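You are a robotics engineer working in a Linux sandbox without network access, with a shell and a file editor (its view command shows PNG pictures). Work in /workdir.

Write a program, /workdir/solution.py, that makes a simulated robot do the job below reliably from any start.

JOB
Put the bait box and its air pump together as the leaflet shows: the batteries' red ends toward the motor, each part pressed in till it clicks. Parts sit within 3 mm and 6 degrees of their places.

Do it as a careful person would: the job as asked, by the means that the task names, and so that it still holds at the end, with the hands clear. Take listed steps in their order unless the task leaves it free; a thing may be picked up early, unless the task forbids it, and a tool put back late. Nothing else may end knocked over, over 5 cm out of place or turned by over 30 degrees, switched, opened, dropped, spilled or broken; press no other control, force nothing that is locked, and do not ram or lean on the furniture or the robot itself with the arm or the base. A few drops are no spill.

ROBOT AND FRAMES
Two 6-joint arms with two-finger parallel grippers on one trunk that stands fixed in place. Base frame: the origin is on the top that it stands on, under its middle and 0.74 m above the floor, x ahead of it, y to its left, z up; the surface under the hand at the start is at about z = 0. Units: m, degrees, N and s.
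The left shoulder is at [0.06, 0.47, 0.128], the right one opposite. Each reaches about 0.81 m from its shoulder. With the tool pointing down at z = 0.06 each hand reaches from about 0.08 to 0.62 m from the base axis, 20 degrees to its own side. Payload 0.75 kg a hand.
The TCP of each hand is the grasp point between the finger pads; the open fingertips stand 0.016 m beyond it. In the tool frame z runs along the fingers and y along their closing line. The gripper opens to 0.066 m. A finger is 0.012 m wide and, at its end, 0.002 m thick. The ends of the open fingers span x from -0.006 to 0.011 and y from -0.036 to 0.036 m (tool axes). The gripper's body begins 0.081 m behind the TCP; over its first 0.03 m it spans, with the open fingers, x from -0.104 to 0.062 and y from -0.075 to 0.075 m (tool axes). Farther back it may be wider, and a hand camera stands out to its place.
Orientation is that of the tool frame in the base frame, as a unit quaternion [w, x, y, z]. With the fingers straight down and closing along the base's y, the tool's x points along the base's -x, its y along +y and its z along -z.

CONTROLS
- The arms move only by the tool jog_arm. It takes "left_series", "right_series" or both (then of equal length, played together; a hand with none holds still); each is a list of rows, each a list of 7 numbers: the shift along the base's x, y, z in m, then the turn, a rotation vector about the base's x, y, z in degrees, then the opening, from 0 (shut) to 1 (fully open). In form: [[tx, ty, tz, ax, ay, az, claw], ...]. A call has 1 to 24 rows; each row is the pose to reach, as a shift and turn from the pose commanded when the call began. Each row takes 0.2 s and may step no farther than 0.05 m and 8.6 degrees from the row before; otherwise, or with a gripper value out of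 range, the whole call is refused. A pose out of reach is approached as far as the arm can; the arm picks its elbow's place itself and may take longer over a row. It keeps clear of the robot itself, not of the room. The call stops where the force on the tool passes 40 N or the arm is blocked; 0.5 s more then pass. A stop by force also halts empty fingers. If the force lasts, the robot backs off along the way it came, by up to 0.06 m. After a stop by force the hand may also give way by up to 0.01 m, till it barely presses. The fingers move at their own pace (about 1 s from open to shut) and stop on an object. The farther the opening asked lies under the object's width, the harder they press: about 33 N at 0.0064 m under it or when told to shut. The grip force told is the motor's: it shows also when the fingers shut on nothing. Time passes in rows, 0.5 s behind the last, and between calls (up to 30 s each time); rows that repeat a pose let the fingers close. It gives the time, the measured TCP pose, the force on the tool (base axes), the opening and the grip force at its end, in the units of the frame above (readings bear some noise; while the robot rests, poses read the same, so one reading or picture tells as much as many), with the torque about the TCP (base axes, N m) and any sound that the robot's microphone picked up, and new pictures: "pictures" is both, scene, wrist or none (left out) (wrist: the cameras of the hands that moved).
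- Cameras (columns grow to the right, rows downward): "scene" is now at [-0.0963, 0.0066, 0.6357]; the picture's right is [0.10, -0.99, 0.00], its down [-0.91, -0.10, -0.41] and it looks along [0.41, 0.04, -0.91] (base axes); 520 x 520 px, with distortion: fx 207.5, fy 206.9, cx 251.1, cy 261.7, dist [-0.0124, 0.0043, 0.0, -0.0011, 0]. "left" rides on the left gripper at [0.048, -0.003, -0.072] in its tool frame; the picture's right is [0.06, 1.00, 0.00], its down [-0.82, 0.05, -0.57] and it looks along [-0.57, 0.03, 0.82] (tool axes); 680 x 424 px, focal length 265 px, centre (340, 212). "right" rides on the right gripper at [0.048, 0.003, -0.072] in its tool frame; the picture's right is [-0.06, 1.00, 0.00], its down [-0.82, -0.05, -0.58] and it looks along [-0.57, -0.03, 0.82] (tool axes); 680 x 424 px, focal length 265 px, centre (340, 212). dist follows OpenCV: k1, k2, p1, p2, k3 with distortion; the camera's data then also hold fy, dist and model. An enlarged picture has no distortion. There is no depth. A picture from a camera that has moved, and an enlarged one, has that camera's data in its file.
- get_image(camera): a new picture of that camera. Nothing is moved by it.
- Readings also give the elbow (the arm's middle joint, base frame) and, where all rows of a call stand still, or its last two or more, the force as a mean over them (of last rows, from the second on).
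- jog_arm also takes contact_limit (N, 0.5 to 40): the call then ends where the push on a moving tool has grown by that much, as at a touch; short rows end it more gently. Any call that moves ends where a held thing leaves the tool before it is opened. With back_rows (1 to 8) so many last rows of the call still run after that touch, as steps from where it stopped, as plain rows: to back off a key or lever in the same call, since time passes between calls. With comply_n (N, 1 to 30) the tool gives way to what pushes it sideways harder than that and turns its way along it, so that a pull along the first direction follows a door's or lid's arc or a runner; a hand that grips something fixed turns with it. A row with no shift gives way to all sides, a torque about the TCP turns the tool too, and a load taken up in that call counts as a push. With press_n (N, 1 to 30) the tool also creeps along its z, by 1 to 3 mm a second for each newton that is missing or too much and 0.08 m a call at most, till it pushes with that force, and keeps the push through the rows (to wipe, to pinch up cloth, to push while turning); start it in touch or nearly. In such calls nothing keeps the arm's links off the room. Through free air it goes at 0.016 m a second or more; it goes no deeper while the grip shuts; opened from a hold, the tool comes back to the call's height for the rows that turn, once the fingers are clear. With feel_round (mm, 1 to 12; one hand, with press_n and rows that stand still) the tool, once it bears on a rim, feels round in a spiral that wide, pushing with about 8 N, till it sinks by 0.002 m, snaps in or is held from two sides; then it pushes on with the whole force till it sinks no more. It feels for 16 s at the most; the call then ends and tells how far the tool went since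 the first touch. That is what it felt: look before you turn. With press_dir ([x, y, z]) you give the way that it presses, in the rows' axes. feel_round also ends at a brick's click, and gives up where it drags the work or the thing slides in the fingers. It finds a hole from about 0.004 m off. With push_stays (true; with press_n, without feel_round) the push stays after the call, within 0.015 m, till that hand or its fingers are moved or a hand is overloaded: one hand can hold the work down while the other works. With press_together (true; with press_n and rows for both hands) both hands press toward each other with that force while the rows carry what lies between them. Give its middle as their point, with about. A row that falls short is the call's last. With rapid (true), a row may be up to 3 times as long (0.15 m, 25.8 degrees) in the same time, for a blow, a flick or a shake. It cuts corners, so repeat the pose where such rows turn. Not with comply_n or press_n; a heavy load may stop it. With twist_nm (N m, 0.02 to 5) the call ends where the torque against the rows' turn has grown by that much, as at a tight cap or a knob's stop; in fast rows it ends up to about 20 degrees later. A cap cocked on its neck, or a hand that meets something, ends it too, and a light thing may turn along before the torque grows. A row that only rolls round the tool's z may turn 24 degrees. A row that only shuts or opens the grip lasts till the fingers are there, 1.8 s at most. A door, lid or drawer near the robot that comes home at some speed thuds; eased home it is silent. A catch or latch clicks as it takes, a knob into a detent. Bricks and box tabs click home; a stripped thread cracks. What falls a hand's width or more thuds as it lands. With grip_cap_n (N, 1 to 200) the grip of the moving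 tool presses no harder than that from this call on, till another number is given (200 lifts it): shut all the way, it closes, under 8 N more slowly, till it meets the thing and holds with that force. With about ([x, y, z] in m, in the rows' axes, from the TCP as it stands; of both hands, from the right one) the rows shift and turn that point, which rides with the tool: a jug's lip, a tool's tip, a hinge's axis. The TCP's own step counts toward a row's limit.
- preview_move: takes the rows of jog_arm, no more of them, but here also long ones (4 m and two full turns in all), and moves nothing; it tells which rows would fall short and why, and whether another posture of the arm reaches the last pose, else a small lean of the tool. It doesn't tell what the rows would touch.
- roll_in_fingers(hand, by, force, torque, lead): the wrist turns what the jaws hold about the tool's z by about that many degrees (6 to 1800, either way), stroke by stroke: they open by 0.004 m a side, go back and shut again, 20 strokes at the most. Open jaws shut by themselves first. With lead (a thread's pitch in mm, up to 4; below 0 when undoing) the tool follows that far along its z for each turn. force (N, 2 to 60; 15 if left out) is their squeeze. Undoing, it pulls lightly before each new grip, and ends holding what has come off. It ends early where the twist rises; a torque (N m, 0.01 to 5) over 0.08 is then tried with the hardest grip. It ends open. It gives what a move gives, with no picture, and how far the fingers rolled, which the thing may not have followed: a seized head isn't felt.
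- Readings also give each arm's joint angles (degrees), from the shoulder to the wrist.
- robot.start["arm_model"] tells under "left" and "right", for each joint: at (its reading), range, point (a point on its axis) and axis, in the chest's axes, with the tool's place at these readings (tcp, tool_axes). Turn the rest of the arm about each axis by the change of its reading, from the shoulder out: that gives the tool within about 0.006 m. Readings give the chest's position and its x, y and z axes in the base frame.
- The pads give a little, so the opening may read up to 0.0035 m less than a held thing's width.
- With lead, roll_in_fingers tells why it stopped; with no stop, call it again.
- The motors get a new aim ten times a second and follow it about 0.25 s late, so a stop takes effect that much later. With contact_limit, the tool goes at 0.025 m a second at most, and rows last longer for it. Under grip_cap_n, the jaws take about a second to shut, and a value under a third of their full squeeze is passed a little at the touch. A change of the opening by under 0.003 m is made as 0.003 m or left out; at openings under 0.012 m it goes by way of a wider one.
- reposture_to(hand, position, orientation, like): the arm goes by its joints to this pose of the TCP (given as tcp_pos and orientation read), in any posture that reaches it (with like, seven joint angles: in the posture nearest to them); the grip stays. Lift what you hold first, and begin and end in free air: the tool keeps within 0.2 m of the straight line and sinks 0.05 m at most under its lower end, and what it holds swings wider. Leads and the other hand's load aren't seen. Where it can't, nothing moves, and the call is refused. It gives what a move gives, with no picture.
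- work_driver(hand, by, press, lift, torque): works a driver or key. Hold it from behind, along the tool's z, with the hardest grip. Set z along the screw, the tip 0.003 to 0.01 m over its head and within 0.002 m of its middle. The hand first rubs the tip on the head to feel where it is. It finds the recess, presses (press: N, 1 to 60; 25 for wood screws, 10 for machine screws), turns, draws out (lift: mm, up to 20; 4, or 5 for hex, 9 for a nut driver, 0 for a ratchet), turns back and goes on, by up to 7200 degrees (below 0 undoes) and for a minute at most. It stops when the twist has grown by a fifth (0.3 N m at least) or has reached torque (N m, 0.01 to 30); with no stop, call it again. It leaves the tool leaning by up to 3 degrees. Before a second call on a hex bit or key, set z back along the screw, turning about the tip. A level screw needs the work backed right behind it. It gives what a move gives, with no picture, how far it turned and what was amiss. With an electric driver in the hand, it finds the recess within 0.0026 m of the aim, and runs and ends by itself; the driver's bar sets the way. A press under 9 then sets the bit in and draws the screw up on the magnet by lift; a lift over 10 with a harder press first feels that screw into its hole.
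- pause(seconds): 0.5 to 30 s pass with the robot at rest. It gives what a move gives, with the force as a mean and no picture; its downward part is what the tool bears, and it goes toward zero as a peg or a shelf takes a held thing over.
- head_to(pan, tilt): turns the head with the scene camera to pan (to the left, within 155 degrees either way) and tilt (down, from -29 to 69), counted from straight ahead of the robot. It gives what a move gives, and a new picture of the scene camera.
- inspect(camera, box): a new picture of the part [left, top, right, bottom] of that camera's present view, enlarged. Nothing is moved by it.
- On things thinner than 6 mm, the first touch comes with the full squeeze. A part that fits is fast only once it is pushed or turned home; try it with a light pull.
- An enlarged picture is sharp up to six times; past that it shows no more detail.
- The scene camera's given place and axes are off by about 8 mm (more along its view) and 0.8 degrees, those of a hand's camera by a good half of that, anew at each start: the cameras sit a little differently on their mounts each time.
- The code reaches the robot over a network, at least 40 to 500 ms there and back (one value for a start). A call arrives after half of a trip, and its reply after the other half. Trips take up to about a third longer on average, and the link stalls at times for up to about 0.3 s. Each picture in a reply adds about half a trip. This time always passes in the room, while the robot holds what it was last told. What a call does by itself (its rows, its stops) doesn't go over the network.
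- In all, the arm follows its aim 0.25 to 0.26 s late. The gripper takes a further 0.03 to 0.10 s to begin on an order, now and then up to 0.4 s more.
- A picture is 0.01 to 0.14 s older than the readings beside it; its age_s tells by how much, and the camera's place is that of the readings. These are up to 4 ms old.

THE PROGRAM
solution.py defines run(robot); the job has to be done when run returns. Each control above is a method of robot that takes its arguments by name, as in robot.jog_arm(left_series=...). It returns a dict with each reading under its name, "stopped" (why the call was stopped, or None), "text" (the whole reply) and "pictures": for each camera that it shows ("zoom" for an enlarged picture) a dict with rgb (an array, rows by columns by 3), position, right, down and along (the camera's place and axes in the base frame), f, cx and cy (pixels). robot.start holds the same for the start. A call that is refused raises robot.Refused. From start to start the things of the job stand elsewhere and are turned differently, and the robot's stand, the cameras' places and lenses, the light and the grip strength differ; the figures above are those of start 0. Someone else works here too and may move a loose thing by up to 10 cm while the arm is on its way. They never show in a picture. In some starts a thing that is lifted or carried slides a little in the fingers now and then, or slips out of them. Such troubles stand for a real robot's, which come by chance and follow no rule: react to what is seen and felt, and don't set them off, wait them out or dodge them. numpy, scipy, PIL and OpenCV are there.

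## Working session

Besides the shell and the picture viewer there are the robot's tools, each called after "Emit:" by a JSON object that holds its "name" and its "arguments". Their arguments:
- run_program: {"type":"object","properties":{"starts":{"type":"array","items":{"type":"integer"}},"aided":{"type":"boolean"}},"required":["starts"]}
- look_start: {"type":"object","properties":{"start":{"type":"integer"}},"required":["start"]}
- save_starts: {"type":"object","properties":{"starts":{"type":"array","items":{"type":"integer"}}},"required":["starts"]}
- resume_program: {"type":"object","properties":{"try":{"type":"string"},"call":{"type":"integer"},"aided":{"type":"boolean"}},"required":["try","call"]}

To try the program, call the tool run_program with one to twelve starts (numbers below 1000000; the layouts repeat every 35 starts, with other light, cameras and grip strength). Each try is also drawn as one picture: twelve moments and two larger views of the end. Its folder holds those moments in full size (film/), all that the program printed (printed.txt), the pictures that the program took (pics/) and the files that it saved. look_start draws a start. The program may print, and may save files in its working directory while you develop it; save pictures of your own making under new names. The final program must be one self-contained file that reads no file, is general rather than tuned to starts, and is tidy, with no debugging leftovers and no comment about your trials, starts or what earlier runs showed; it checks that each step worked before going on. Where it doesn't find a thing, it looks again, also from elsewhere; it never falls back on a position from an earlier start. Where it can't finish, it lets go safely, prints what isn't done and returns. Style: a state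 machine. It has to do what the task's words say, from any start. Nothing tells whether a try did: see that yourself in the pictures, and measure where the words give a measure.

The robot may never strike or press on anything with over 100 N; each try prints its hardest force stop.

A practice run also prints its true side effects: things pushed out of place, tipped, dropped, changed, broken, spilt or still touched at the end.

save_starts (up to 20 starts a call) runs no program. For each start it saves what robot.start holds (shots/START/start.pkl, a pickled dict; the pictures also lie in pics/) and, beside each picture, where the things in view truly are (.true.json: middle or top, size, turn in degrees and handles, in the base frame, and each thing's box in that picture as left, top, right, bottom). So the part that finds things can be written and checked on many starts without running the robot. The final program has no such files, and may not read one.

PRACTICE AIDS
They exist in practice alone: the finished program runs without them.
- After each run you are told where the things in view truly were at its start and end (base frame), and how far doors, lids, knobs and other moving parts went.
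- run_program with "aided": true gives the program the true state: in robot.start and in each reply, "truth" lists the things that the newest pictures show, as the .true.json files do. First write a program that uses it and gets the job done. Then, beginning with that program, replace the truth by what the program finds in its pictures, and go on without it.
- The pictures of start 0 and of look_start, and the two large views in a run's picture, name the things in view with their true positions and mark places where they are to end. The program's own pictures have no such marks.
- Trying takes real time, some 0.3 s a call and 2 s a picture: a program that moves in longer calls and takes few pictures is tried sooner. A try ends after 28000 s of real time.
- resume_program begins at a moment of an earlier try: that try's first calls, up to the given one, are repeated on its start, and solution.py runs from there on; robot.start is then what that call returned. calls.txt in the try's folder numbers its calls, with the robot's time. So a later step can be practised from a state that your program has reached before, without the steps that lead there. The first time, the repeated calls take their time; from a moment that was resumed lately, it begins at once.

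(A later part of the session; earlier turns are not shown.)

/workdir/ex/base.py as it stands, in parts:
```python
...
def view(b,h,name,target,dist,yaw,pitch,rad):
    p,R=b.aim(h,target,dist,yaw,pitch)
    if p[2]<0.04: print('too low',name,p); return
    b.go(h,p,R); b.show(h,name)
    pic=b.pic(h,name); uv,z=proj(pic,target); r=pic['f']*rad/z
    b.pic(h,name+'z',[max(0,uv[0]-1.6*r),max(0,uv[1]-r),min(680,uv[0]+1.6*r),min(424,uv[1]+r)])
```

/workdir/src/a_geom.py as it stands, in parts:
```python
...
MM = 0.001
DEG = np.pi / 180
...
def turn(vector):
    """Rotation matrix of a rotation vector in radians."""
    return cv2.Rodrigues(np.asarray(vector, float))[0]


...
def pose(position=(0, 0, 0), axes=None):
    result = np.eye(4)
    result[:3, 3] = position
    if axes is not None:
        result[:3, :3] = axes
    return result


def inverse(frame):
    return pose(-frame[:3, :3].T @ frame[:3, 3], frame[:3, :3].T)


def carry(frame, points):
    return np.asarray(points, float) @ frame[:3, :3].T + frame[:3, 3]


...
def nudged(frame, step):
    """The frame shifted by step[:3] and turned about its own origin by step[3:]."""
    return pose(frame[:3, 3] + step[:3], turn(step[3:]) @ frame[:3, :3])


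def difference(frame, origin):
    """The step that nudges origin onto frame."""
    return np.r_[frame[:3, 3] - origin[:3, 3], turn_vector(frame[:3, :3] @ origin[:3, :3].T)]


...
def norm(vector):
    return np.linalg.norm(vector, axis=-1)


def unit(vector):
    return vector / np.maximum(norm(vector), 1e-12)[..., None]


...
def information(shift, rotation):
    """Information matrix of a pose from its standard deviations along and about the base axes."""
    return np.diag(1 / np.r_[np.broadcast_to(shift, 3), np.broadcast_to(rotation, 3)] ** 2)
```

View /workdir/v/cols.png

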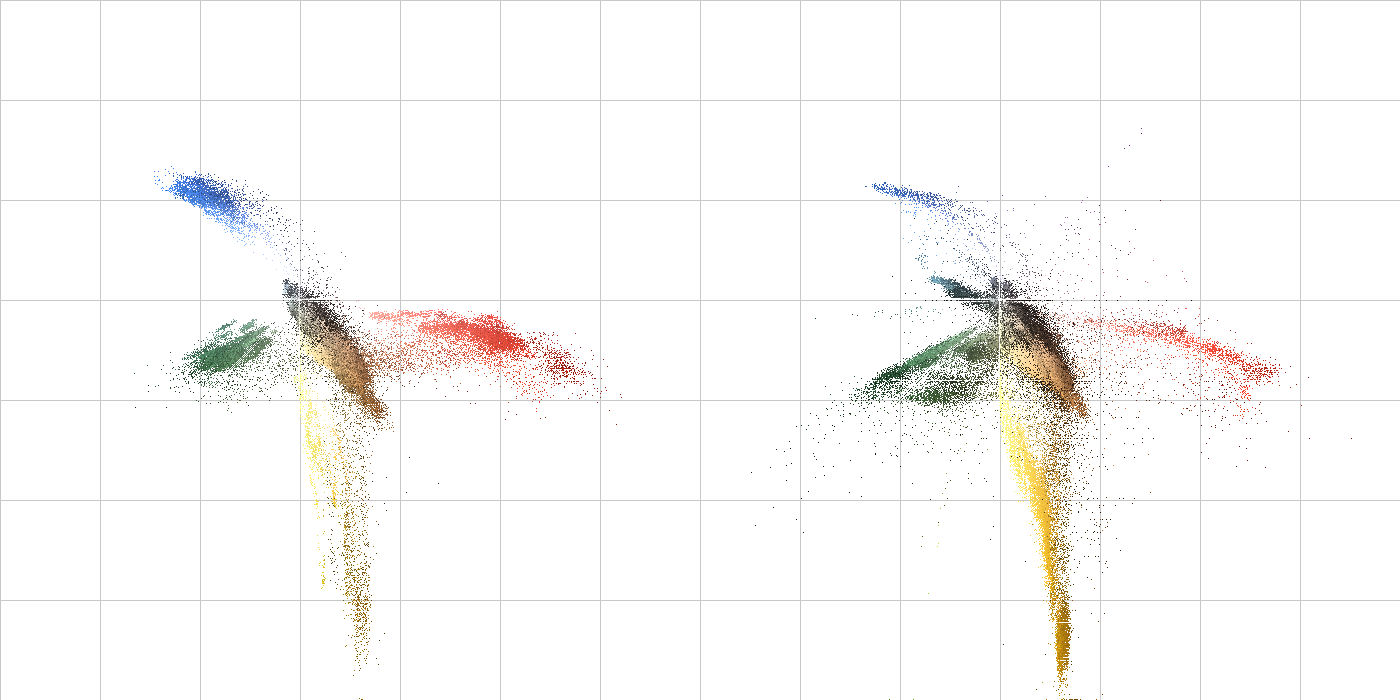

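```bash
cd /workdir; cat > src/b_shape.py <<'EOF'

# ---------------------------------------------------------------- solids and their outlines

GREEN, YELLOW, RED, BLUE, PALE, DARK, WOOD, OTHER, ROBOT = range(9)
NOTHING = -1
ALONG_X, ALONG_Y = turn(90 * DEG * Y), turn(-90 * DEG * X)


class Solid:
    """An upright prism on a rounded rectangle, which covers boxes and cylinders; given in mm."""

    def __init__(self, colour, centre, size, corner=0.0, bevel=0.0, axes=None, holes=(), traced=True):
        self.colour, self.holes, self.traced = colour, holes, traced
        self.frame = pose(np.array(centre, float) * MM, axes)
        self.half = np.array(size, float) * MM / 2
        self.bevel = bevel * MM
        self.corner = max(corner, bevel) * MM
        self.radius = norm(self.half)
        self.planes = self.bounding_planes()

    def bounding_planes(self):
        angles = np.arange(0, 360, 15 if self.corner > 5 * MM else 45 if self.corner > MM else 90) * DEG
        ring = np.c_[np.cos(angles), np.sin(angles), 0 * angles]
        normals = np.vstack([ring, Z, -Z] + ([unit(ring + Z), unit(ring - Z)] if self.bevel > MM else []))
        core = self.half - [self.corner, self.corner, self.bevel]
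        reach = np.abs(normals) @ core + norm(normals[:, :2]) * (self.corner - self.bevel) + self.bevel
        normals = normals @ self.frame[:3, :3].T
        return normals, reach + normals @ self.frame[:3, 3]

    def span(self, eye, rays):
        """The distances at which rays from the eye enter and leave the solid's hull."""
        normals, reach = self.planes
        rate = rays @ normals.T
        rate[np.abs(rate) < 1e-9] = 1e-9
        meet = (reach - normals @ eye) / rate
        return np.where(rate < 0, meet, -np.inf).max(1), np.where(rate > 0, meet, np.inf).min(1)

    def hit(self, eye, rays):
        """The distance along each ray to the solid's surface."""
        offset = self.frame[:3, 3] - eye
        near = offset @ offset - (rays @ offset) ** 2 < self.radius ** 2
        result = np.full(len(rays), np.inf)
        if near.any():
            enter, leave = self.span(eye, rays[near])
            for hole in self.holes:
                first, last = hole.span(eye, rays[near])
                enter = np.where((first <= enter) & (enter < last), last, enter)
            result[near] = np.where((enter < leave) & (enter > 0), enter, np.inf)
        return result

    def distance(self, points):
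        """Signed distance of points from the solid's hull."""
        local = np.abs(carry(inverse(self.frame), points))
        plan = local[:, :2] - self.half[:2] + self.corner
        side = norm(np.maximum(plan, 0)) + np.minimum(plan.max(1), 0) - self.corner
        both = np.c_[side, local[:, 2] - self.half[2]]
        return norm(np.maximum(both, 0)) + np.minimum(both.max(1), 0)

    def profile(self, step):
        """Evenly spaced points round the rounded rectangle, with their outward normals."""
        core = self.half[:2] - self.corner
        points, normals = [], []
        for k, signs in enumerate([(1, 1), (-1, 1), (-1, -1), (1, -1)]):
            centre, before = core * signs, core * (signs[1], -signs[0])
            count = int(round(norm(centre - before) / step))
            share = (np.arange(count)[:, None] + 0.5) / max(count, 1)
            facing = np.array([np.cos(k * np.pi / 2), np.sin(k * np.pi / 2)])
            points.append(before + share * (centre - before) + self.corner * facing)
            normals.append(np.tile(facing, (count, 1)))
            count = int(round(self.corner * np.pi / 2 / step))
            angles = (k + (np.arange(count) + 0.5) / max(count, 1)) * np.pi / 2
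            normals.append(np.c_[np.cos(angles), np.sin(angles)])
            points.append(centre + self.corner * normals[-1])
        points, normals = np.vstack(points), np.vstack(normals)
        return np.c_[points, 0 * points[:, 0]], np.c_[normals, 0 * points[:, 0]]

    def outline(self, eye, step, hollow=False):
        """Points of the silhouette seen from the eye, with the normals that point off the material."""
        eye = carry(inverse(self.frame), eye)
        rim, side = self.profile(step)
        side = -side if hollow else side
        points, normals = [], []
        for cap in (Z, -Z):
            spine = rim - self.bevel * side + cap * (self.half[2] - self.bevel)
            sight = eye - spine
            to_side, to_cap = (sight * side).sum(1), sight @ cap
            edge = to_side * to_cap < 0
            normals.append(unit(np.abs(to_cap[edge, None]) * side[edge] + np.abs(to_side[edge, None]) * cap))
            points.append(spine[edge] + self.bevel * normals[-1])
        count = 0 if hollow else int(round(2 * (self.half[2] - self.bevel) / step))
        heights = ((np.arange(count) + 0.5) / max(count, 1) * 2 - 1) * (self.half[2] - self.bevel)
        for signs, way in itertools.product(itertools.product((1, -1), repeat=2), (1, -1)):
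            centre = (self.half[:2] - self.corner) * signs
            sight = eye[:2] - centre
            if count and norm(sight) > self.corner:
                angle = np.arctan2(sight[1], sight[0]) + way * np.arccos(self.corner / norm(sight))
                normal = np.array([np.cos(angle), np.sin(angle), 0])
                if (normal[:2] * signs >= 0).all():
                    points.append(np.r_[centre, 0] + self.corner * normal + heights[:, None] * Z)
                    normals.append(np.tile(normal, (count, 1)))
        return carry(self.frame, np.vstack(points)), np.vstack(normals) @ self.frame[:3, :3].T


def block(colour, xs, ys, zs, **rest):
    spans = np.array([xs, ys, zs], float)
    return Solid(colour, spans.mean(1), np.abs(spans[:, 1] - spans[:, 0]), **rest)


def post(colour, x, y, zs, diameter, **rest):
    return Solid(colour, (x, y, np.mean(zs)), (diameter, diameter, zs[1] - zs[0]), diameter / 2, **rest)


def roller(colour, xs, diameter, **rest):
    return Solid(colour, (np.mean(xs), 0, 0), (diameter, diameter, xs[1] - xs[0]), diameter / 2, axes=ALONG_X, **rest)


@dataclass(eq=False)
class Body:
    """A shape, which is a list of solids, at a pose."""
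    name: str
    solids: list
    frame: np.ndarray = field(default_factory=pose)

    def at(self, frame):
        return Body(self.name, self.solids, frame)

    def outline(self, eye, step):
        eye = carry(inverse(self.frame), eye)
        pieces = [(*piece.outline(eye, step, piece is not solid), solid.colour)
                  for solid in self.solids if solid.traced for piece in (solid, *solid.holes) if piece.traced]
        points, normals = (np.vstack([piece[k] for piece in pieces]) for k in (0, 1))
        colours = np.concatenate([np.full(len(piece[0]), piece[2]) for piece in pieces])
        return carry(self.frame, points), normals @ self.frame[:3, :3].T, colours

    def distance(self, points):
        local = carry(inverse(self.frame), points)
        return np.min([solid.distance(local) for solid in self.solids], axis=0)


def cast(bodies, eye, rays):
    """Distance and colour of what each ray from the eye meets first."""
    depth, colour = np.full(len(rays), np.inf), np.full(len(rays), NOTHING)
    for body in bodies:
        origin, local = carry(inverse(body.frame), eye), rays @ body.frame[:3, :3]
        for solid in body.solids:
            hit = solid.hit(origin, local)
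            colour[hit < depth] = solid.colour
            depth = np.minimum(depth, hit)
    return depth, colour

EOF
cat > src/d_vision.py <<'EOF'

# ---------------------------------------------------------------- pictures

def soft(value):
    return 0.5 + 0.5 * np.tanh(value)


def tint(logs, colour):
    """How far log RGB values lean to a colour; about zero on the colour's border, one well inside it."""
    red, blue = logs[..., 0] - logs[..., 1], logs[..., 2] - logs[..., 1]
    light = logs.max(-1)
    if colour == GREEN:
        return np.minimum((-red - 0.06) / 0.12, (0.04 - blue) / 0.08)
    if colour == YELLOW:
        return np.minimum((-blue - 1.3 * red - 0.27) / 0.2, (red + 0.12) / 0.08)
    if colour == RED:
        return (red + 0.8 * blue - 0.2) / 0.18
    if colour == BLUE:
        return np.minimum((blue - red - 0.25) / 0.25, (blue - 0.06) / 0.12)
    if colour == WOOD:
        return np.min([(red - blue - 0.28) / 0.12, (red - 0.02) / 0.08, -tint(logs, RED), -tint(logs, YELLOW)], 0)
    plain = np.minimum((0.33 - np.abs(red - blue)) / 0.12, (red + 0.12) / 0.08)
    if colour == PALE:
        return np.minimum(plain, (light - 4.45) / 0.25)
    return np.minimum(plain + 0.6, (5.05 - light) / 0.3)


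class View:
    """A picture with its pinhole camera, whose frame has x to the right, y down and z along the view."""

    def __init__(self, picture):
        self.rgb, self.focal = picture['rgb'], picture['f']
        self.centre = np.array([picture['cx'], picture['cy']]) - 0.5
        axes = np.c_[picture['right'], picture['down'], picture['along']]
        self.frame = pose(picture['position'], Rotation.from_matrix(axes).as_matrix())
        self.logs = np.log(cv2.GaussianBlur(self.rgb.astype(np.float32), (0, 0), 0.6) + 10)
        self.size = np.array(self.rgb.shape[1::-1])
        self.robot = []
        self.masked = np.zeros(self.rgb.shape[:2], bool)

    @property
    def eye(self):
        return self.frame[:3, 3]

    def project(self, points):
        local = carry(inverse(self.frame), points)
        depth = np.maximum(local[..., 2], 0.005)
        return local[..., :2] / depth[..., None] * self.focal + self.centre, depth

    def rays(self, pixels):
        flat = (np.asarray(pixels, float) - self.centre) / self.focal
        return unit(np.concatenate([flat, np.ones_like(flat[..., :1])], -1)) @ self.frame[:3, :3].T

    def at_height(self, pixels, height):
        rays = self.rays(pixels)
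        return self.eye + rays * ((height - self.eye[2]) / np.minimum(rays[..., 2:], -1e-3))

    def shows(self, pixels, margin=4):
        inside = ((pixels >= margin) & (pixels < self.size - margin)).all(-1)
        spots = np.clip(pixels, 0, self.size - 1).astype(int)
        return inside & ~self.masked[spots[..., 1], spots[..., 0]]


@dataclass
class Edges:
    """The visible outline points of some bodies in one view."""
    view: View
    points: np.ndarray
    normals: np.ndarray
    inside: np.ndarray
    outside: np.ndarray
    length: float

    def projected(self):
        """Pixels, outward directions in the picture, and pixels per metre."""
        pixels, depth = self.view.project(self.points)
        local = self.normals @ self.view.frame[:3, :3]
        return pixels, unit(local[:, :2]), self.view.focal / depth

    def slopes(self, pivot):
        """How each point moves along its outward direction, in pixels, when the bodies are nudged about the pivot."""
        pixels, outward, scale = self.projected()
        slant = (outward * (pixels - self.view.centre)).sum(1) / self.view.focal
        gradient = (np.c_[outward, -slant] * scale[:, None]) @ self.view.frame[:3, :3].T
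        return np.c_[gradient, np.cross(self.points - pivot, gradient)]

    def response(self, reach):
        """For each point and each offset within reach: how well an edge there fits the colours expected."""
        pixels, outward, _ = self.projected()
        offsets = np.arange(-reach - 3, reach + 4)
        spots = (pixels[:, None] + offsets[:, None] * outward[:, None]).astype(np.float32)
        along = (outward[:, None, ::-1] * (1, -1)).astype(np.float32)
        logs = np.mean([cv2.remap(self.view.logs, spots + k * along, None, cv2.INTER_LINEAR,
                                  borderMode=cv2.BORDER_REPLICATE) for k in (-1, 0, 1)], 0)
        values = np.exp(logs / 2)
        strength = norm(values[:, 4:-2] - values[:, 2:-4])
        inner, outer = (logs[:, :-6] + logs[:, 1:-5]) / 2, (logs[:, 6:] + logs[:, 5:-1]) / 2
        match = np.zeros_like(strength)
        for colour in np.unique(self.inside):
            rows = self.inside == colour
            own, beyond = tint(inner[rows], colour), tint(outer[rows], colour)
            match[rows] = soft(3 * own + 1) * soft(3 * (own - beyond) - 2) * soft(2 - 2 * beyond)
        for colour in set(self.outside) & {GREEN, YELLOW, RED, BLUE}:
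            rows = self.outside == colour
            match[rows] *= 0.15 + 0.85 * soft(2 * tint(outer[rows], colour) + 1.5)
        return strength, match * np.tanh(strength / 0.8) * self.view.shows(spots[:, 3:-3])

    def candidates(self, reach):
        """Offsets and scores of the three best edges near each point."""
        strength, score = self.response(reach)
        before, middle, after = strength[:, :-2], strength[:, 1:-1], strength[:, 2:]
        peaks = np.where((middle >= before) & (middle > after), score[:, 1:-1], 0)
        best = np.argsort(-peaks, axis=1)[:, :3]
        before, middle, after, peaks = (np.take_along_axis(a, best, 1) for a in (before, middle, after, peaks))
        fine = 0.5 * (before - after) / np.minimum(before - 2 * middle + after, -1e-6)
        return best - reach + 1 + np.clip(fine, -0.5, 0.5), peaks


def visible_edges(view, bodies, others):
    """The outline of the bodies where it stands against another colour and nothing hides it."""
    depth = min(max(norm(body.frame[:3, 3] - view.eye), 0.1) for body in bodies)
    step = np.clip(5 * depth / view.focal, 1.2 * MM, 4 * MM)
    points, normals, inside = (np.concatenate(a) for a in zip(*[body.outline(view.eye, step) for body in bodies]))
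    pixels, depth = view.project(points)
    keep = view.shows(pixels) & (depth > 0.02)
    points, normals, inside, depth = points[keep], normals[keep], inside[keep], depth[keep]
    beside = points + normals * (0.3 * MM + 1.5 * depth / view.focal)[:, None] - view.eye
    met, outside = cast([*bodies, *others, *view.robot], view.eye, unit(beside))
    keep = (met > norm(beside) - 2.5 * MM) & (outside != inside) & ~((outside == ROBOT) & (inside == DARK))
    met, _ = cast([*others, *view.robot], view.eye, unit(points - view.eye))
    keep &= met > norm(points - view.eye) - 2.5 * MM
    return Edges(view, points[keep], normals[keep], inside[keep], outside[keep], step)


# ---------------------------------------------------------------- fitting shapes to pictures

@dataclass
class Fit:
    frame: np.ndarray
    evidence: np.ndarray
    share: float
    length: float

    def good(self, share=0.55, length=0.04):
        """Whether enough of the expected outline was found where the fit puts it."""
        return self.share >= share and self.length >= length


def coarse_step(outlines, pivot, covariance, random):
    """Search the prior's range at random for the nudge that lays the outlines on matching edges."""
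    spread = np.linalg.cholesky(covariance)
    tables = []
    for edges in outlines:
        slopes = edges.slopes(pivot)
        reach = int(np.clip(2.5 * np.percentile(norm(slopes @ spread), 80), 6, 90))
        tables.append((slopes, reach, edges.response(reach)[1].astype(np.float32)))
    best = np.zeros((1, 6))
    for width in (1.0, 0.5, 0.25, 0.12, 0.06):
        trials = np.vstack([best, best[random.integers(len(best), size=700)] + width * random.normal(size=(700, 6))])
        total = -0.004 * (trials ** 2).sum(1) * sum(len(slopes) for slopes, _, _ in tables)
        for slopes, reach, score in tables:
            blur = max(1.0, width * reach / 8)
            widened = cv2.GaussianBlur(cv2.dilate(score, np.ones((1, 2 * int(blur / 2) + 1), np.uint8)),
                                       (2 * int(3 * blur) + 1, 1), blur)
            offsets = np.rint(trials @ (slopes @ spread).T).astype(int)
            found = widened[np.arange(len(slopes)), np.clip(offsets + reach, 0, 2 * reach)]
            total += (found * (np.abs(offsets) <= reach)).sum(1)
        best = trials[np.argsort(-total)[:12]]
    return spread @ best[0]


def fit(bodies, frame, prior, views, others=(), search=True):
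    """Move bodies that ride on a frame until their outlines lie on the pictures' edges.

    The prior is the information on the frame as given; the evidence returned is that of the pictures alone.
    """
    start, result = frame, Fit(frame, np.zeros((6, 6)), 0.0, 0.0)
    mounts = [inverse(frame) @ body.frame for body in bodies]

    def outlines():
        moved = [body.at(frame @ mount) for body, mount in zip(bodies, mounts)]
        return [edges for edges in (visible_edges(view, moved, others) for view in views) if len(edges.points) > 3]

    random = np.random.default_rng(0)
    for narrowing in (1.0, 0.15) if search else ():
        if seen := outlines():
            frame = nudged(frame, coarse_step(seen, frame[:3, 3], np.linalg.inv(prior) * narrowing, random))
    for reach, widths in ((10, (5, 4, 3, 2)), (6, (3, 2, 1.5, 1)), (4, (1.5, 1, 1, 1))):
        if not (seen := outlines()):
            return result
        slopes = np.vstack([edges.slopes(frame[:3, 3]) for edges in seen])
        offsets, scores = (np.vstack(a) for a in zip(*[edges.candidates(reach) for edges in seen]))
        noise = np.concatenate([np.hypot(0.5, 0.2 * MM * edges.projected()[2]) for edges in seen])
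        lengths = np.concatenate([np.full(len(edges.points), edges.length) for edges in seen])
        step, behind = np.zeros(6), difference(frame, start)
        for width in widths:
            misses = offsets - (slopes @ step)[:, None]
            likely = scores * np.exp(-0.5 * (misses / (1.3 * width * noise[:, None])) ** 2)
            likely /= likely.sum(1, keepdims=True) + 0.15
            weight = likely.sum(1) * lengths / 0.012 / noise ** 2
            evidence = slopes.T @ (slopes * weight[:, None])
            pull = slopes.T @ ((likely * misses).sum(1) * lengths / 0.012 / noise ** 2)
            step += np.linalg.solve(evidence + prior, pull - prior @ (behind + step))
        frame = nudged(frame, step)
        close = ((np.abs(offsets - (slopes @ step)[:, None]) < 2.2 * noise[:, None]) & (scores > 0.15)).any(1)
        result = Fit(frame, evidence, lengths[close].sum() / lengths.sum(), lengths[close].sum())
    return result

EOF
cat > ex/dims.py <<'EOF'
P0=dict(lx=202,ly=142,lc=14,lz0=8,lz1=14,bhx=-58,bhy=-30,bhd=44,shx=60,shy=-32,shd=20,hx=12,hy0=-48,hy1=-8,hz=38,hb=3,
  bx=200,by=140,bc=15,bz0=78,bz1=85,bb=2,wx=194,wy=134,wc=12,wb=4,
  px=164,py=40,pz=10,pb=1.5,mx0=42,mx1=80,my=36,mz=43,mb=3,nx=61,
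  cx0=-78,cx1=-21,cx2=36,cw=3,cy=33,cz=38,cs=9,csz=30,
  bd=26,b0=-24.3,b1=12.5,b2=23.5,
  vx=120,vy=40,vz=33,vb=0.8,
  gd=54,g0=8,g1=11.5,gk=20,g2=29,gs=42,
  iw=12,iy0=-6,iy1=73,iz0=128,iz1=140,ib=2.5,td=6,sy=66,sd=14,sz=114)
def shapes(P):
    globals().update(P)
    S={}
    S['lid']=[block(GREEN,(-lx/2,lx/2),(-ly/2,ly/2),(lz0,lz1),corner=lc,holes=(post(GREEN,bhx,bhy,(lz0-.01,lz1+.01),bhd),post(GREEN,shx,shy,(lz0-.01,lz1+.01),shd))),
        block(GREEN,(-hx/2,hx/2),(hy0,hy1),(lz1-3,hz),bevel=hb)]
    S['box']=[block(PALE,(-bx/2,bx/2),(-by/2,by/2),(bz0,bz1),corner=bc,bevel=bb),block(PALE,(-wx/2,wx/2),(-wy/2,wy/2),(0,bz1-2),corner=wc,bevel=wb)]
    S['pump']=[block(YELLOW,(-px/2,px/2),(-py/2,py/2),(0,pz),bevel=pb),block(YELLOW,(mx0,mx1),(-my/2,my/2),(pz,mz),bevel=mb),post(OTHER,nx,0,(mz,55),6,traced=False)]
    for c,(lo,hi) in ((cx0,(0,cs)),(cx1,(-cs,cs)),(cx2,(-cs,0))):
        S['pump']+=[block(DARK,(c-cw/2,c+cw/2),(-cy/2,cy/2),(pz,cz))]+[block(DARK,(c+lo,c+hi),(s*(cy/2-3),s*cy/2),(pz,csz)) for s in (1,-1)]
    S['battery']=[roller(BLUE,(b0,b1),bd),roller(RED,(b1,b2),bd)]
    S['cover']=[block(DARK,(-vx/2,vx/2),(-vy/2,vy/2),(0,vz),bevel=vb)]
    S['plug']=[post(RED,0,0,(g0,g1),gd,bevel=.6),post(RED,0,0,(g1,g2),gk,bevel=.6),post(RED,0,0,(0,g0),gs,bevel=.6)]
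    S['pipe']=[block(PALE,(-iw/2,iw/2),(iy0,iy1),(iz0,iz1),bevel=ib),post(PALE,0,0,(50,iz0),td),post(PALE,0,sy,(sz,iz0),sd)]
    return S
def rest(name,t):
    c=np.array(t['centre']); R=turn(t['yaw']*DEG*Z)
    if name=='pump': R=R@turn(90*DEG*X); return pose(c-R@[0,0,0.0275],R)
    if name=='battery': return pose(c,R)
    if name=='pipe': R=R@turn(-3*DEG*X); return pose(c-R@[0,0.0325,0.07],R)
    return pose(c*[1,1,0],R)
NAMES={'bait box':'box','bait box lid':'lid','air pump':'pump','battery':'battery','battery cover':'cover','air pipe':'pipe','hatch plug':'plug'}
def overlay(view,bodies,others=(),scale=1):
    im=cv2.resize(view.rgb,None,fx=scale,fy=scale,interpolation=cv2.INTER_CUBIC) if scale!=1 else view.rgb.copy()
    e=visible_edges(view,bodies,others)
    if len(e.points)==0: return im
    pix,out,sc=e.projected(); off,s=e.candidates(5)
    ok=((np.abs(off)<2.2*np.hypot(.5,.2*MM*sc)[:,None])&(s>.15)).any(1)
    for p,k in zip(pix,ok): cv2.circle(im,tuple(np.rint(((p+.5)*scale-.5)*8).astype(int)),9,(0,255,255) if k else (255,0,255),-1,cv2.LINE_AA,3)
    return im
def tile(ims,out,cols=2):
    h=max(i.shape[0] for i in ims); w=max(i.shape[1] for i in ims); M=np.zeros((h*((len(ims)+cols-1)//cols),w*cols,3),np.uint8)
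    for k,i in enumerate(ims): M[k//cols*h:k//cols*h+i.shape[0],k%cols*w:k%cols*w+i.shape[1]]=i
    cv2.imwrite(out,M[...,::-1])
EOF
cat > ex/t1.py <<'EOF'
import pickle,json,time,glob,sys
for f in ('src/a_geom.py','src/b_shape.py','src/d_vision.py','ex/dims.py'): exec(open(f).read())
np.set_printoptions(precision=1,suppress=True,linewidth=200)
S=shapes(P0)
T=json.load(open('shots/0/pics/000_scene.true.json'))['things']
W=[Body(NAMES[t['name']],S[NAMES[t['name']]],rest(NAMES[t['name']],t)) for t in T if t['name'] in NAMES]
B={b.name:b for b in W}
jobs=[('004_start0/pumpz%d'%k,'pump') for k in range(7)]+[('004_start0/lid%d'%k,'lid') for k in range(3)]+[('005_start0/'+a,b) for a,b in [('lid3z','lid'),('lid4z','lid'),('box0z','box'),('box1z','box'),('cov0z','cover'),('cov1z','cover'),('plug0z','plug'),('bat0z','battery'),('pipe0z','pipe'),('pipe1z','pipe'),('pipe2z','pipe'),('pipe3z','pipe')]]
ims=[];res=[]
for f,n in jobs:
    d=pickle.load(open('runs/'+f+'.pkl','rb')); v=View(d['pic'])
    h=min(('left','right'),key=lambda h:norm(np.array(d['st'][h+'_tcp_pos'])-v.eye))
    F=pose(d['st'][h+'_tcp_pos']); t=time.time()
    r=fit([B[n]],F,information(6*MM,3.5*DEG),[v])
    b=B[n].at(r.frame@inverse(F)@B[n].frame)
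    print(f,round(r.share,2),round(r.length,3),difference(r.frame,F)/np.r_[[MM]*3,[DEG]*3],round(time.time()-t,2))
    ims.append(overlay(v,[b])); res.append((f,n,b.frame))
pickle.dump(res,open('/tmp/res.pkl','wb'))
tile([ims[k] for k in (0,1,4,8,10,11,12,13)],'v/a.png'); tile(ims[14:],'v/b.png')
EOF
python3 ex/t1.py
```

```text
004_start0/pumpz0 0.45 0.349 [-7.1  7.1  5.7  3.7  3.3 -5.4] 0.16
004_start0/pumpz1 0.45 0.301 [-10.6   2.5   4.6   4.9   1.9  -6.2] 0.12
004_start0/pumpz2 0.53 0.252 [-2.1 -3.7  2.2  7.6  5.6 -5.9] 0.1
004_start0/pumpz3 0.55 0.341 [-5.5  7.   5.1  2.   2.5 -5.9] 0.12
004_start0/pumpz4 0.59 0.45 [-11.2   1.3   2.3   4.7  -0.1  -5.8] 0.14
004_start0/pumpz5 0.58 0.363 [-5.8 -2.1 -9.   3.3  3.5 -5.6] 0.09
004_start0/pumpz6 0.64 0.401 [-13.6  -2.5  -6.7   3.3  -0.1  -3.4] 0.09
004_start0/lid0 0.81 0.472 [ 1.1  1.9 -0.3  0.9  2.1  1.8] 0.03
004_start0/lid1 0.7 0.464 [-0.7  5.5  0.   0.5  1.6  1.8] 0.03
004_start0/lid2 0.75 0.528 [-1.8  1.5 -0.9  0.4  2.   1.6] 0.03
005_start0/lid3z 0.8 0.623 [ 4.1 -1.   3.7 -2.   1.4  0.6] 0.06
005_start0/lid4z 0.8 0.469 [ 0.9  3.2 -1.2  0.9  1.7  2.1] 0.04
005_start0/box0z 0.72 0.583 [-4.8  4.2  4.9  4.4  2.6 -5.7] 0.04
005_start0/box1z 0.95 0.457 [-0.1  5.6 -2.1  1.1  1.5  1.2] 0.03
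005_start0/cov0z 0.76 0.249 [ -2.4  -1.2 -15.8  -0.8  -3.2   0.4] 0.03
005_start0/cov1z 0.66 0.255 [ 3.2 -4.6  0.3 -3.   1.7  1. ] 0.04
005_start0/plug0z 0.74 0.153 [11.4 -1.7  8.4  0.   3.6 -5. ] 0.04
005_start0/bat0z 0.69 0.15 [ 3.2  4.7 -7.6  5.5  0.5 -4.2] 0.03
005_start0/pipe0z 0.7 0.268 [ 13.3 -15.4   9.8  -1.2   2.7  -1.4] 0.03
005_start0/pipe1z 0.47 0.152 [-6.3 -2.8  8.8 -0.6  0.7  3.1] 0.04
005_start0/pipe2z 0.47 0.168 [-10.5  -3.9   7.5   6.4   0.7  -1.8] 0.03
005_start0/pipe3z 0.7 0.19 [-2.2  0.6 20.   3.2  1.6 -4. ] 0.02
```

View /workdir/v/a.png

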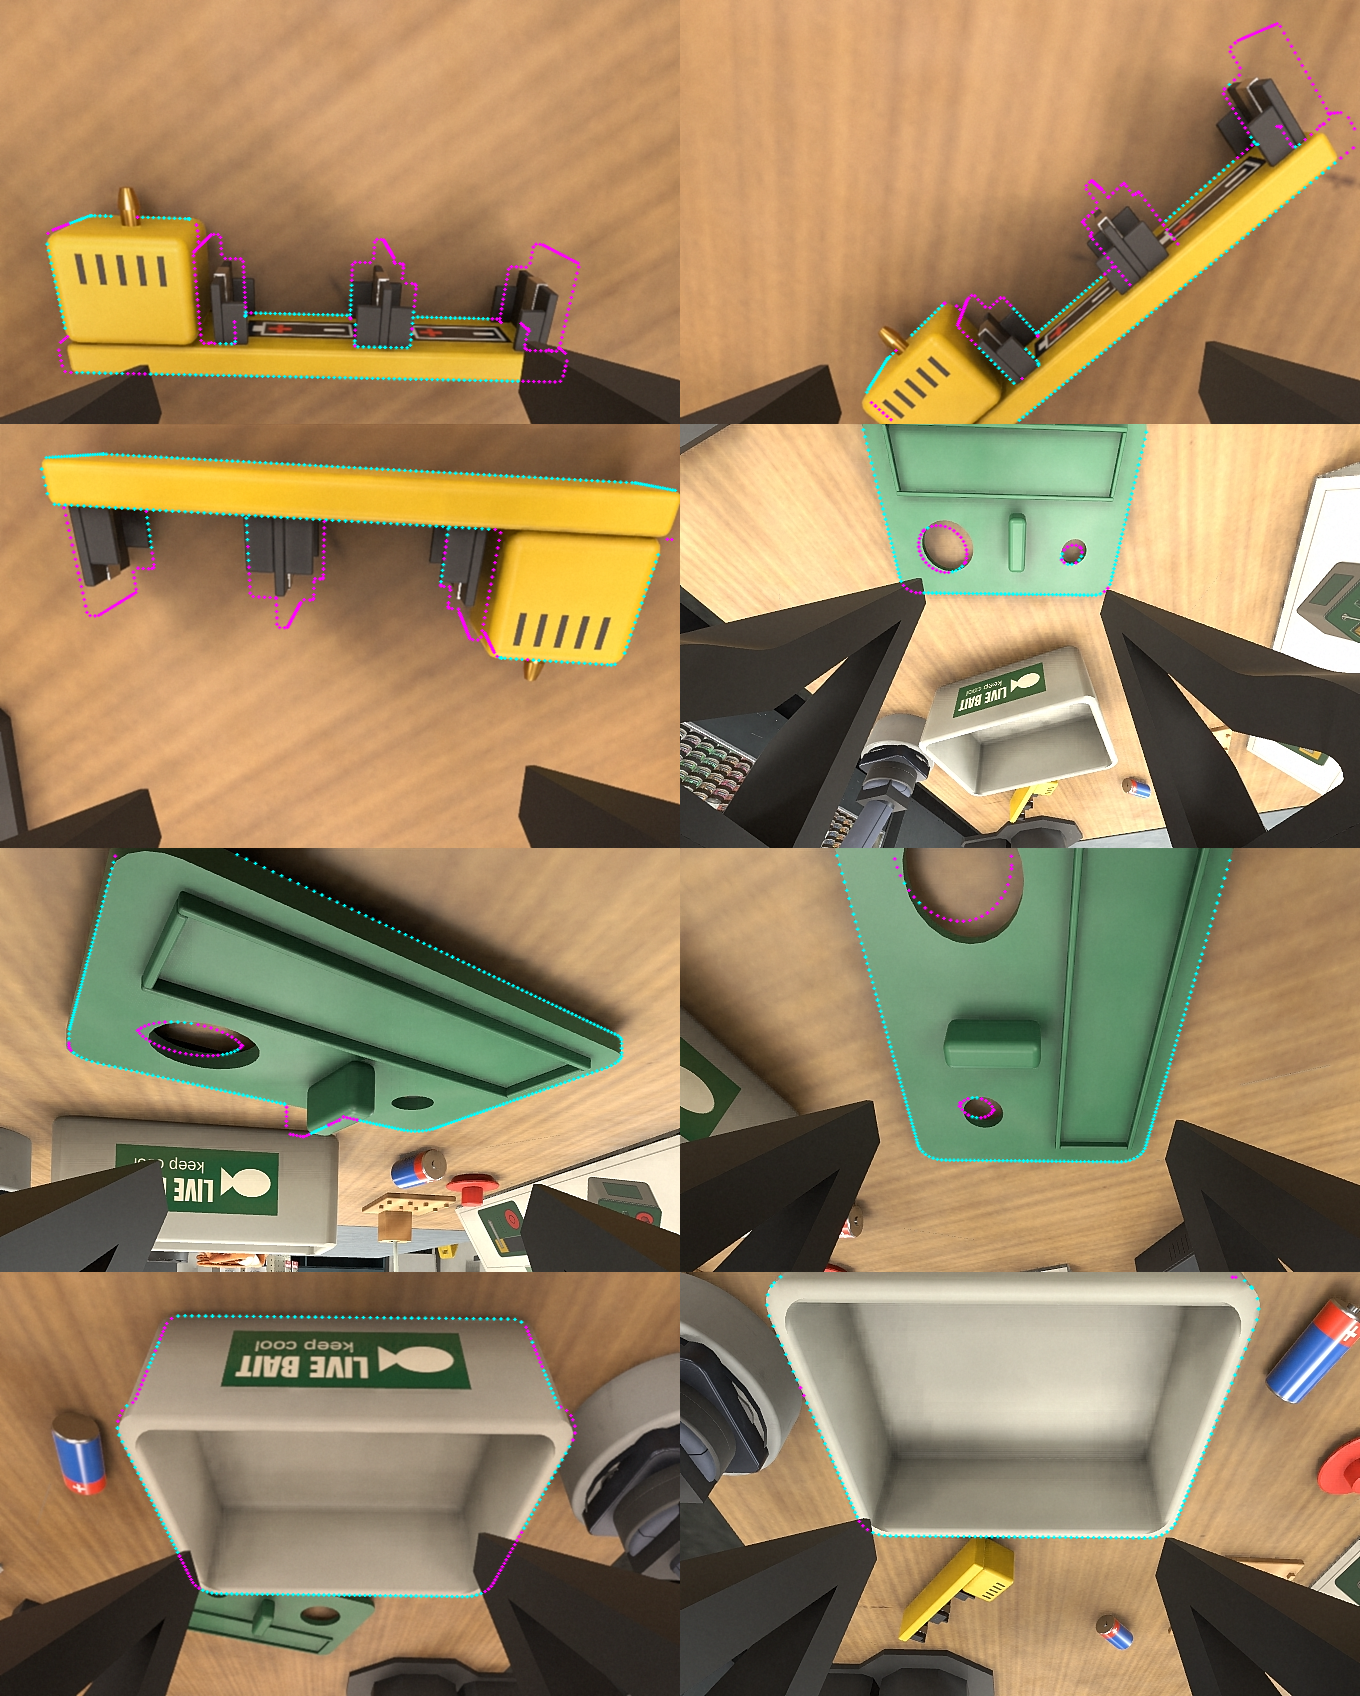

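```bash
cd /workdir; cat > ex/opt.py <<'EOF'
from scipy.spatial import cKDTree
def rectify(view,frame,o,u,v,ur,vr,ppm=5,grid=10):
    U,V=np.meshgrid(np.arange(ur[0],ur[1],1/ppm),np.arange(vr[1],vr[0],-1/ppm))
    pts=(np.array(o,float)+U[...,None]*u+V[...,None]*v)*MM
    pix,_=view.project(carry(frame,pts)); im=cv2.remap(view.rgb,pix.astype(np.float32),None,cv2.INTER_CUBIC)
    g=im.copy()
    for a in range(int(np.ceil(ur[0]/grid))*grid,int(ur[1]),grid):
        x=int(round((a-ur[0])*ppm)); cv2.line(g,(x,0),(x,9999),(255,255,255)); cv2.putText(im,str(a),(x+1,12),0,.35,(255,255,255)); cv2.putText(g,str(a),(x+1,12),0,.35,(255,255,255))
    for a in range(int(np.ceil(vr[0]/grid))*grid,int(vr[1]),grid):
        y=int(round((vr[1]-a)*ppm)); cv2.line(g,(0,y),(9999,y),(255,255,255)); cv2.putText(im,str(a),(1,y-2),0,.35,(255,255,255)); cv2.putText(g,str(a),(1,y-2),0,.35,(255,255,255))
    return cv2.addWeighted(im,.65,g,.35,0)
def dense(solids,frame,view,step):
    eye=carry(inverse(frame),view.eye); P=[];N=[];I=[];k=0
    for s in solids:
        if not s.traced: continue
        for pc in (s,*s.holes):
            p,n=pc.outline(eye,step,pc is not s); P.append(p);N.append(n);I.append(np.full(len(p),k));k+=1
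    return carry(frame,np.vstack(P)),np.vstack(N)@frame[:3,:3].T,np.concatenate(I)
def optimise(P,names,obs,iters=((14,6),(10,4),(8,3),(6,2),(5,1.5),(4,1),(4,1)),sd=3.0,shapes=None):
    """obs: list of [view, shape name, frame, prior info, prior frame]"""
    P=dict(P); P00=dict(P); n=len(names); shapes=shapes or globals()['shapes']
    for reach,width in iters:
        S=shapes(P); Sp=[shapes({**P,k:P[k]+.2}) for k in names]
        H=np.zeros((n+6*len(obs),)*2); g=np.zeros(len(H))
        for i,o in enumerate(obs):
            view,nm,F=o[:3]; oth=o[5] if len(o)>5 else []
            e=visible_edges(view,[Body(nm,S[nm],F)],oth)
            idx=np.r_[np.arange(n),n+6*i+np.arange(6)]
            H[np.ix_(idx[n:],idx[n:])]+=o[3]; g[idx[n:]]-=o[3]@difference(F,o[4])
            if len(e.points)<4: continue
            pix,out,sc=e.projected(); off,s=e.candidates(reach); J=np.zeros((len(pix),n))
            p0,n0,i0=dense(S[nm],F,view,e.length); ids=i0[cKDTree(p0).query(e.points)[1]]
            def sdist(sol):
                p,nn,ii=dense(sol,F,view,.4*MM); j=cKDTree(np.c_[p,nn*.003,ii]).query(np.c_[e.points,e.normals*.003,ids])[1]
                return ((p[j]-e.points)*(nn[j]+e.normals)/2).sum(1)
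            d0=sdist(S[nm])
            for k in range(n):
                if any(not np.array_equal(a.planes[1],b.planes[1]) or any(not np.array_equal(c.planes[1],d.planes[1]) for c,d in zip(a.holes,b.holes)) for a,b in zip(S[nm],Sp[k][nm])):
                    J[:,k]=np.clip((sdist(Sp[k][nm])-d0)/(.2*MM),-1.5,1.5)*MM*sc
            J=np.c_[J,e.slopes(F[:3,3])]; noise=np.hypot(.5,.2*MM*sc)
            lk=s*np.exp(-.5*(off/(1.3*width*noise[:,None]))**2); lk/=lk.sum(1,keepdims=True)+.1
            w=e.length/.006/noise**2
            H[np.ix_(idx,idx)]+=J.T@(J*(lk.sum(1)*w)[:,None]); g[idx]+=J.T@((lk*off).sum(1)*w)
        H[:n,:n]+=np.eye(n)/sd**2; g[:n]-=np.array([P[k]-P00[k] for k in names])/sd**2
        d=np.linalg.solve(H,g)
        for k,x in zip(names,d): P[k]+=x
        for i,o in enumerate(obs): o[2]=nudged(o[2],d[n+6*i:n+6*i+6])
    C=np.sqrt(np.diag(np.linalg.inv(H)))
    print(', '.join(f'{k}={P[k]:.2f}({c:.2f})' for k,c in zip(names,C)))
    return P
EOF
cat > ex/t2.py <<'EOF'
import pickle,json,time,glob,sys
for f in ('src/a_geom.py','src/b_shape.py','src/d_vision.py','ex/dims.py','ex/opt.py'): exec(open(f).read())
res=pickle.load(open('/tmp/res.pkl','rb'))
V={f.split('/')[1]:(View(pickle.load(open('runs/'+f+'.pkl','rb'))['pic']),F) for f,n,F in res}
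a=rectify(*V['pumpz4'],(0,18,0),X,Z,(-90,90),(-5,60),7)
b=rectify(*V['lid2'],(0,0,14),X,Y,(-110,110),(-75,75),5)
c=rectify(*V['pipe0z'],(0,0,0),Y,Z,(-20,90),(90,150),7)
d=rectify(*V['pumpz5'],(0,18,0),X,Z,(-90,90),(-5,60),7)
M=np.zeros((455*2+750,1880,3),np.uint8); M[:455,:1260]=a; M[455:910,:1260]=d; M[910:,:1100]=b; M[910:1330,1110:]=c
cv2.imwrite('v/a.png',M[...,::-1])
EOF
python3 ex/t2.py
```

```text
(no output)
```

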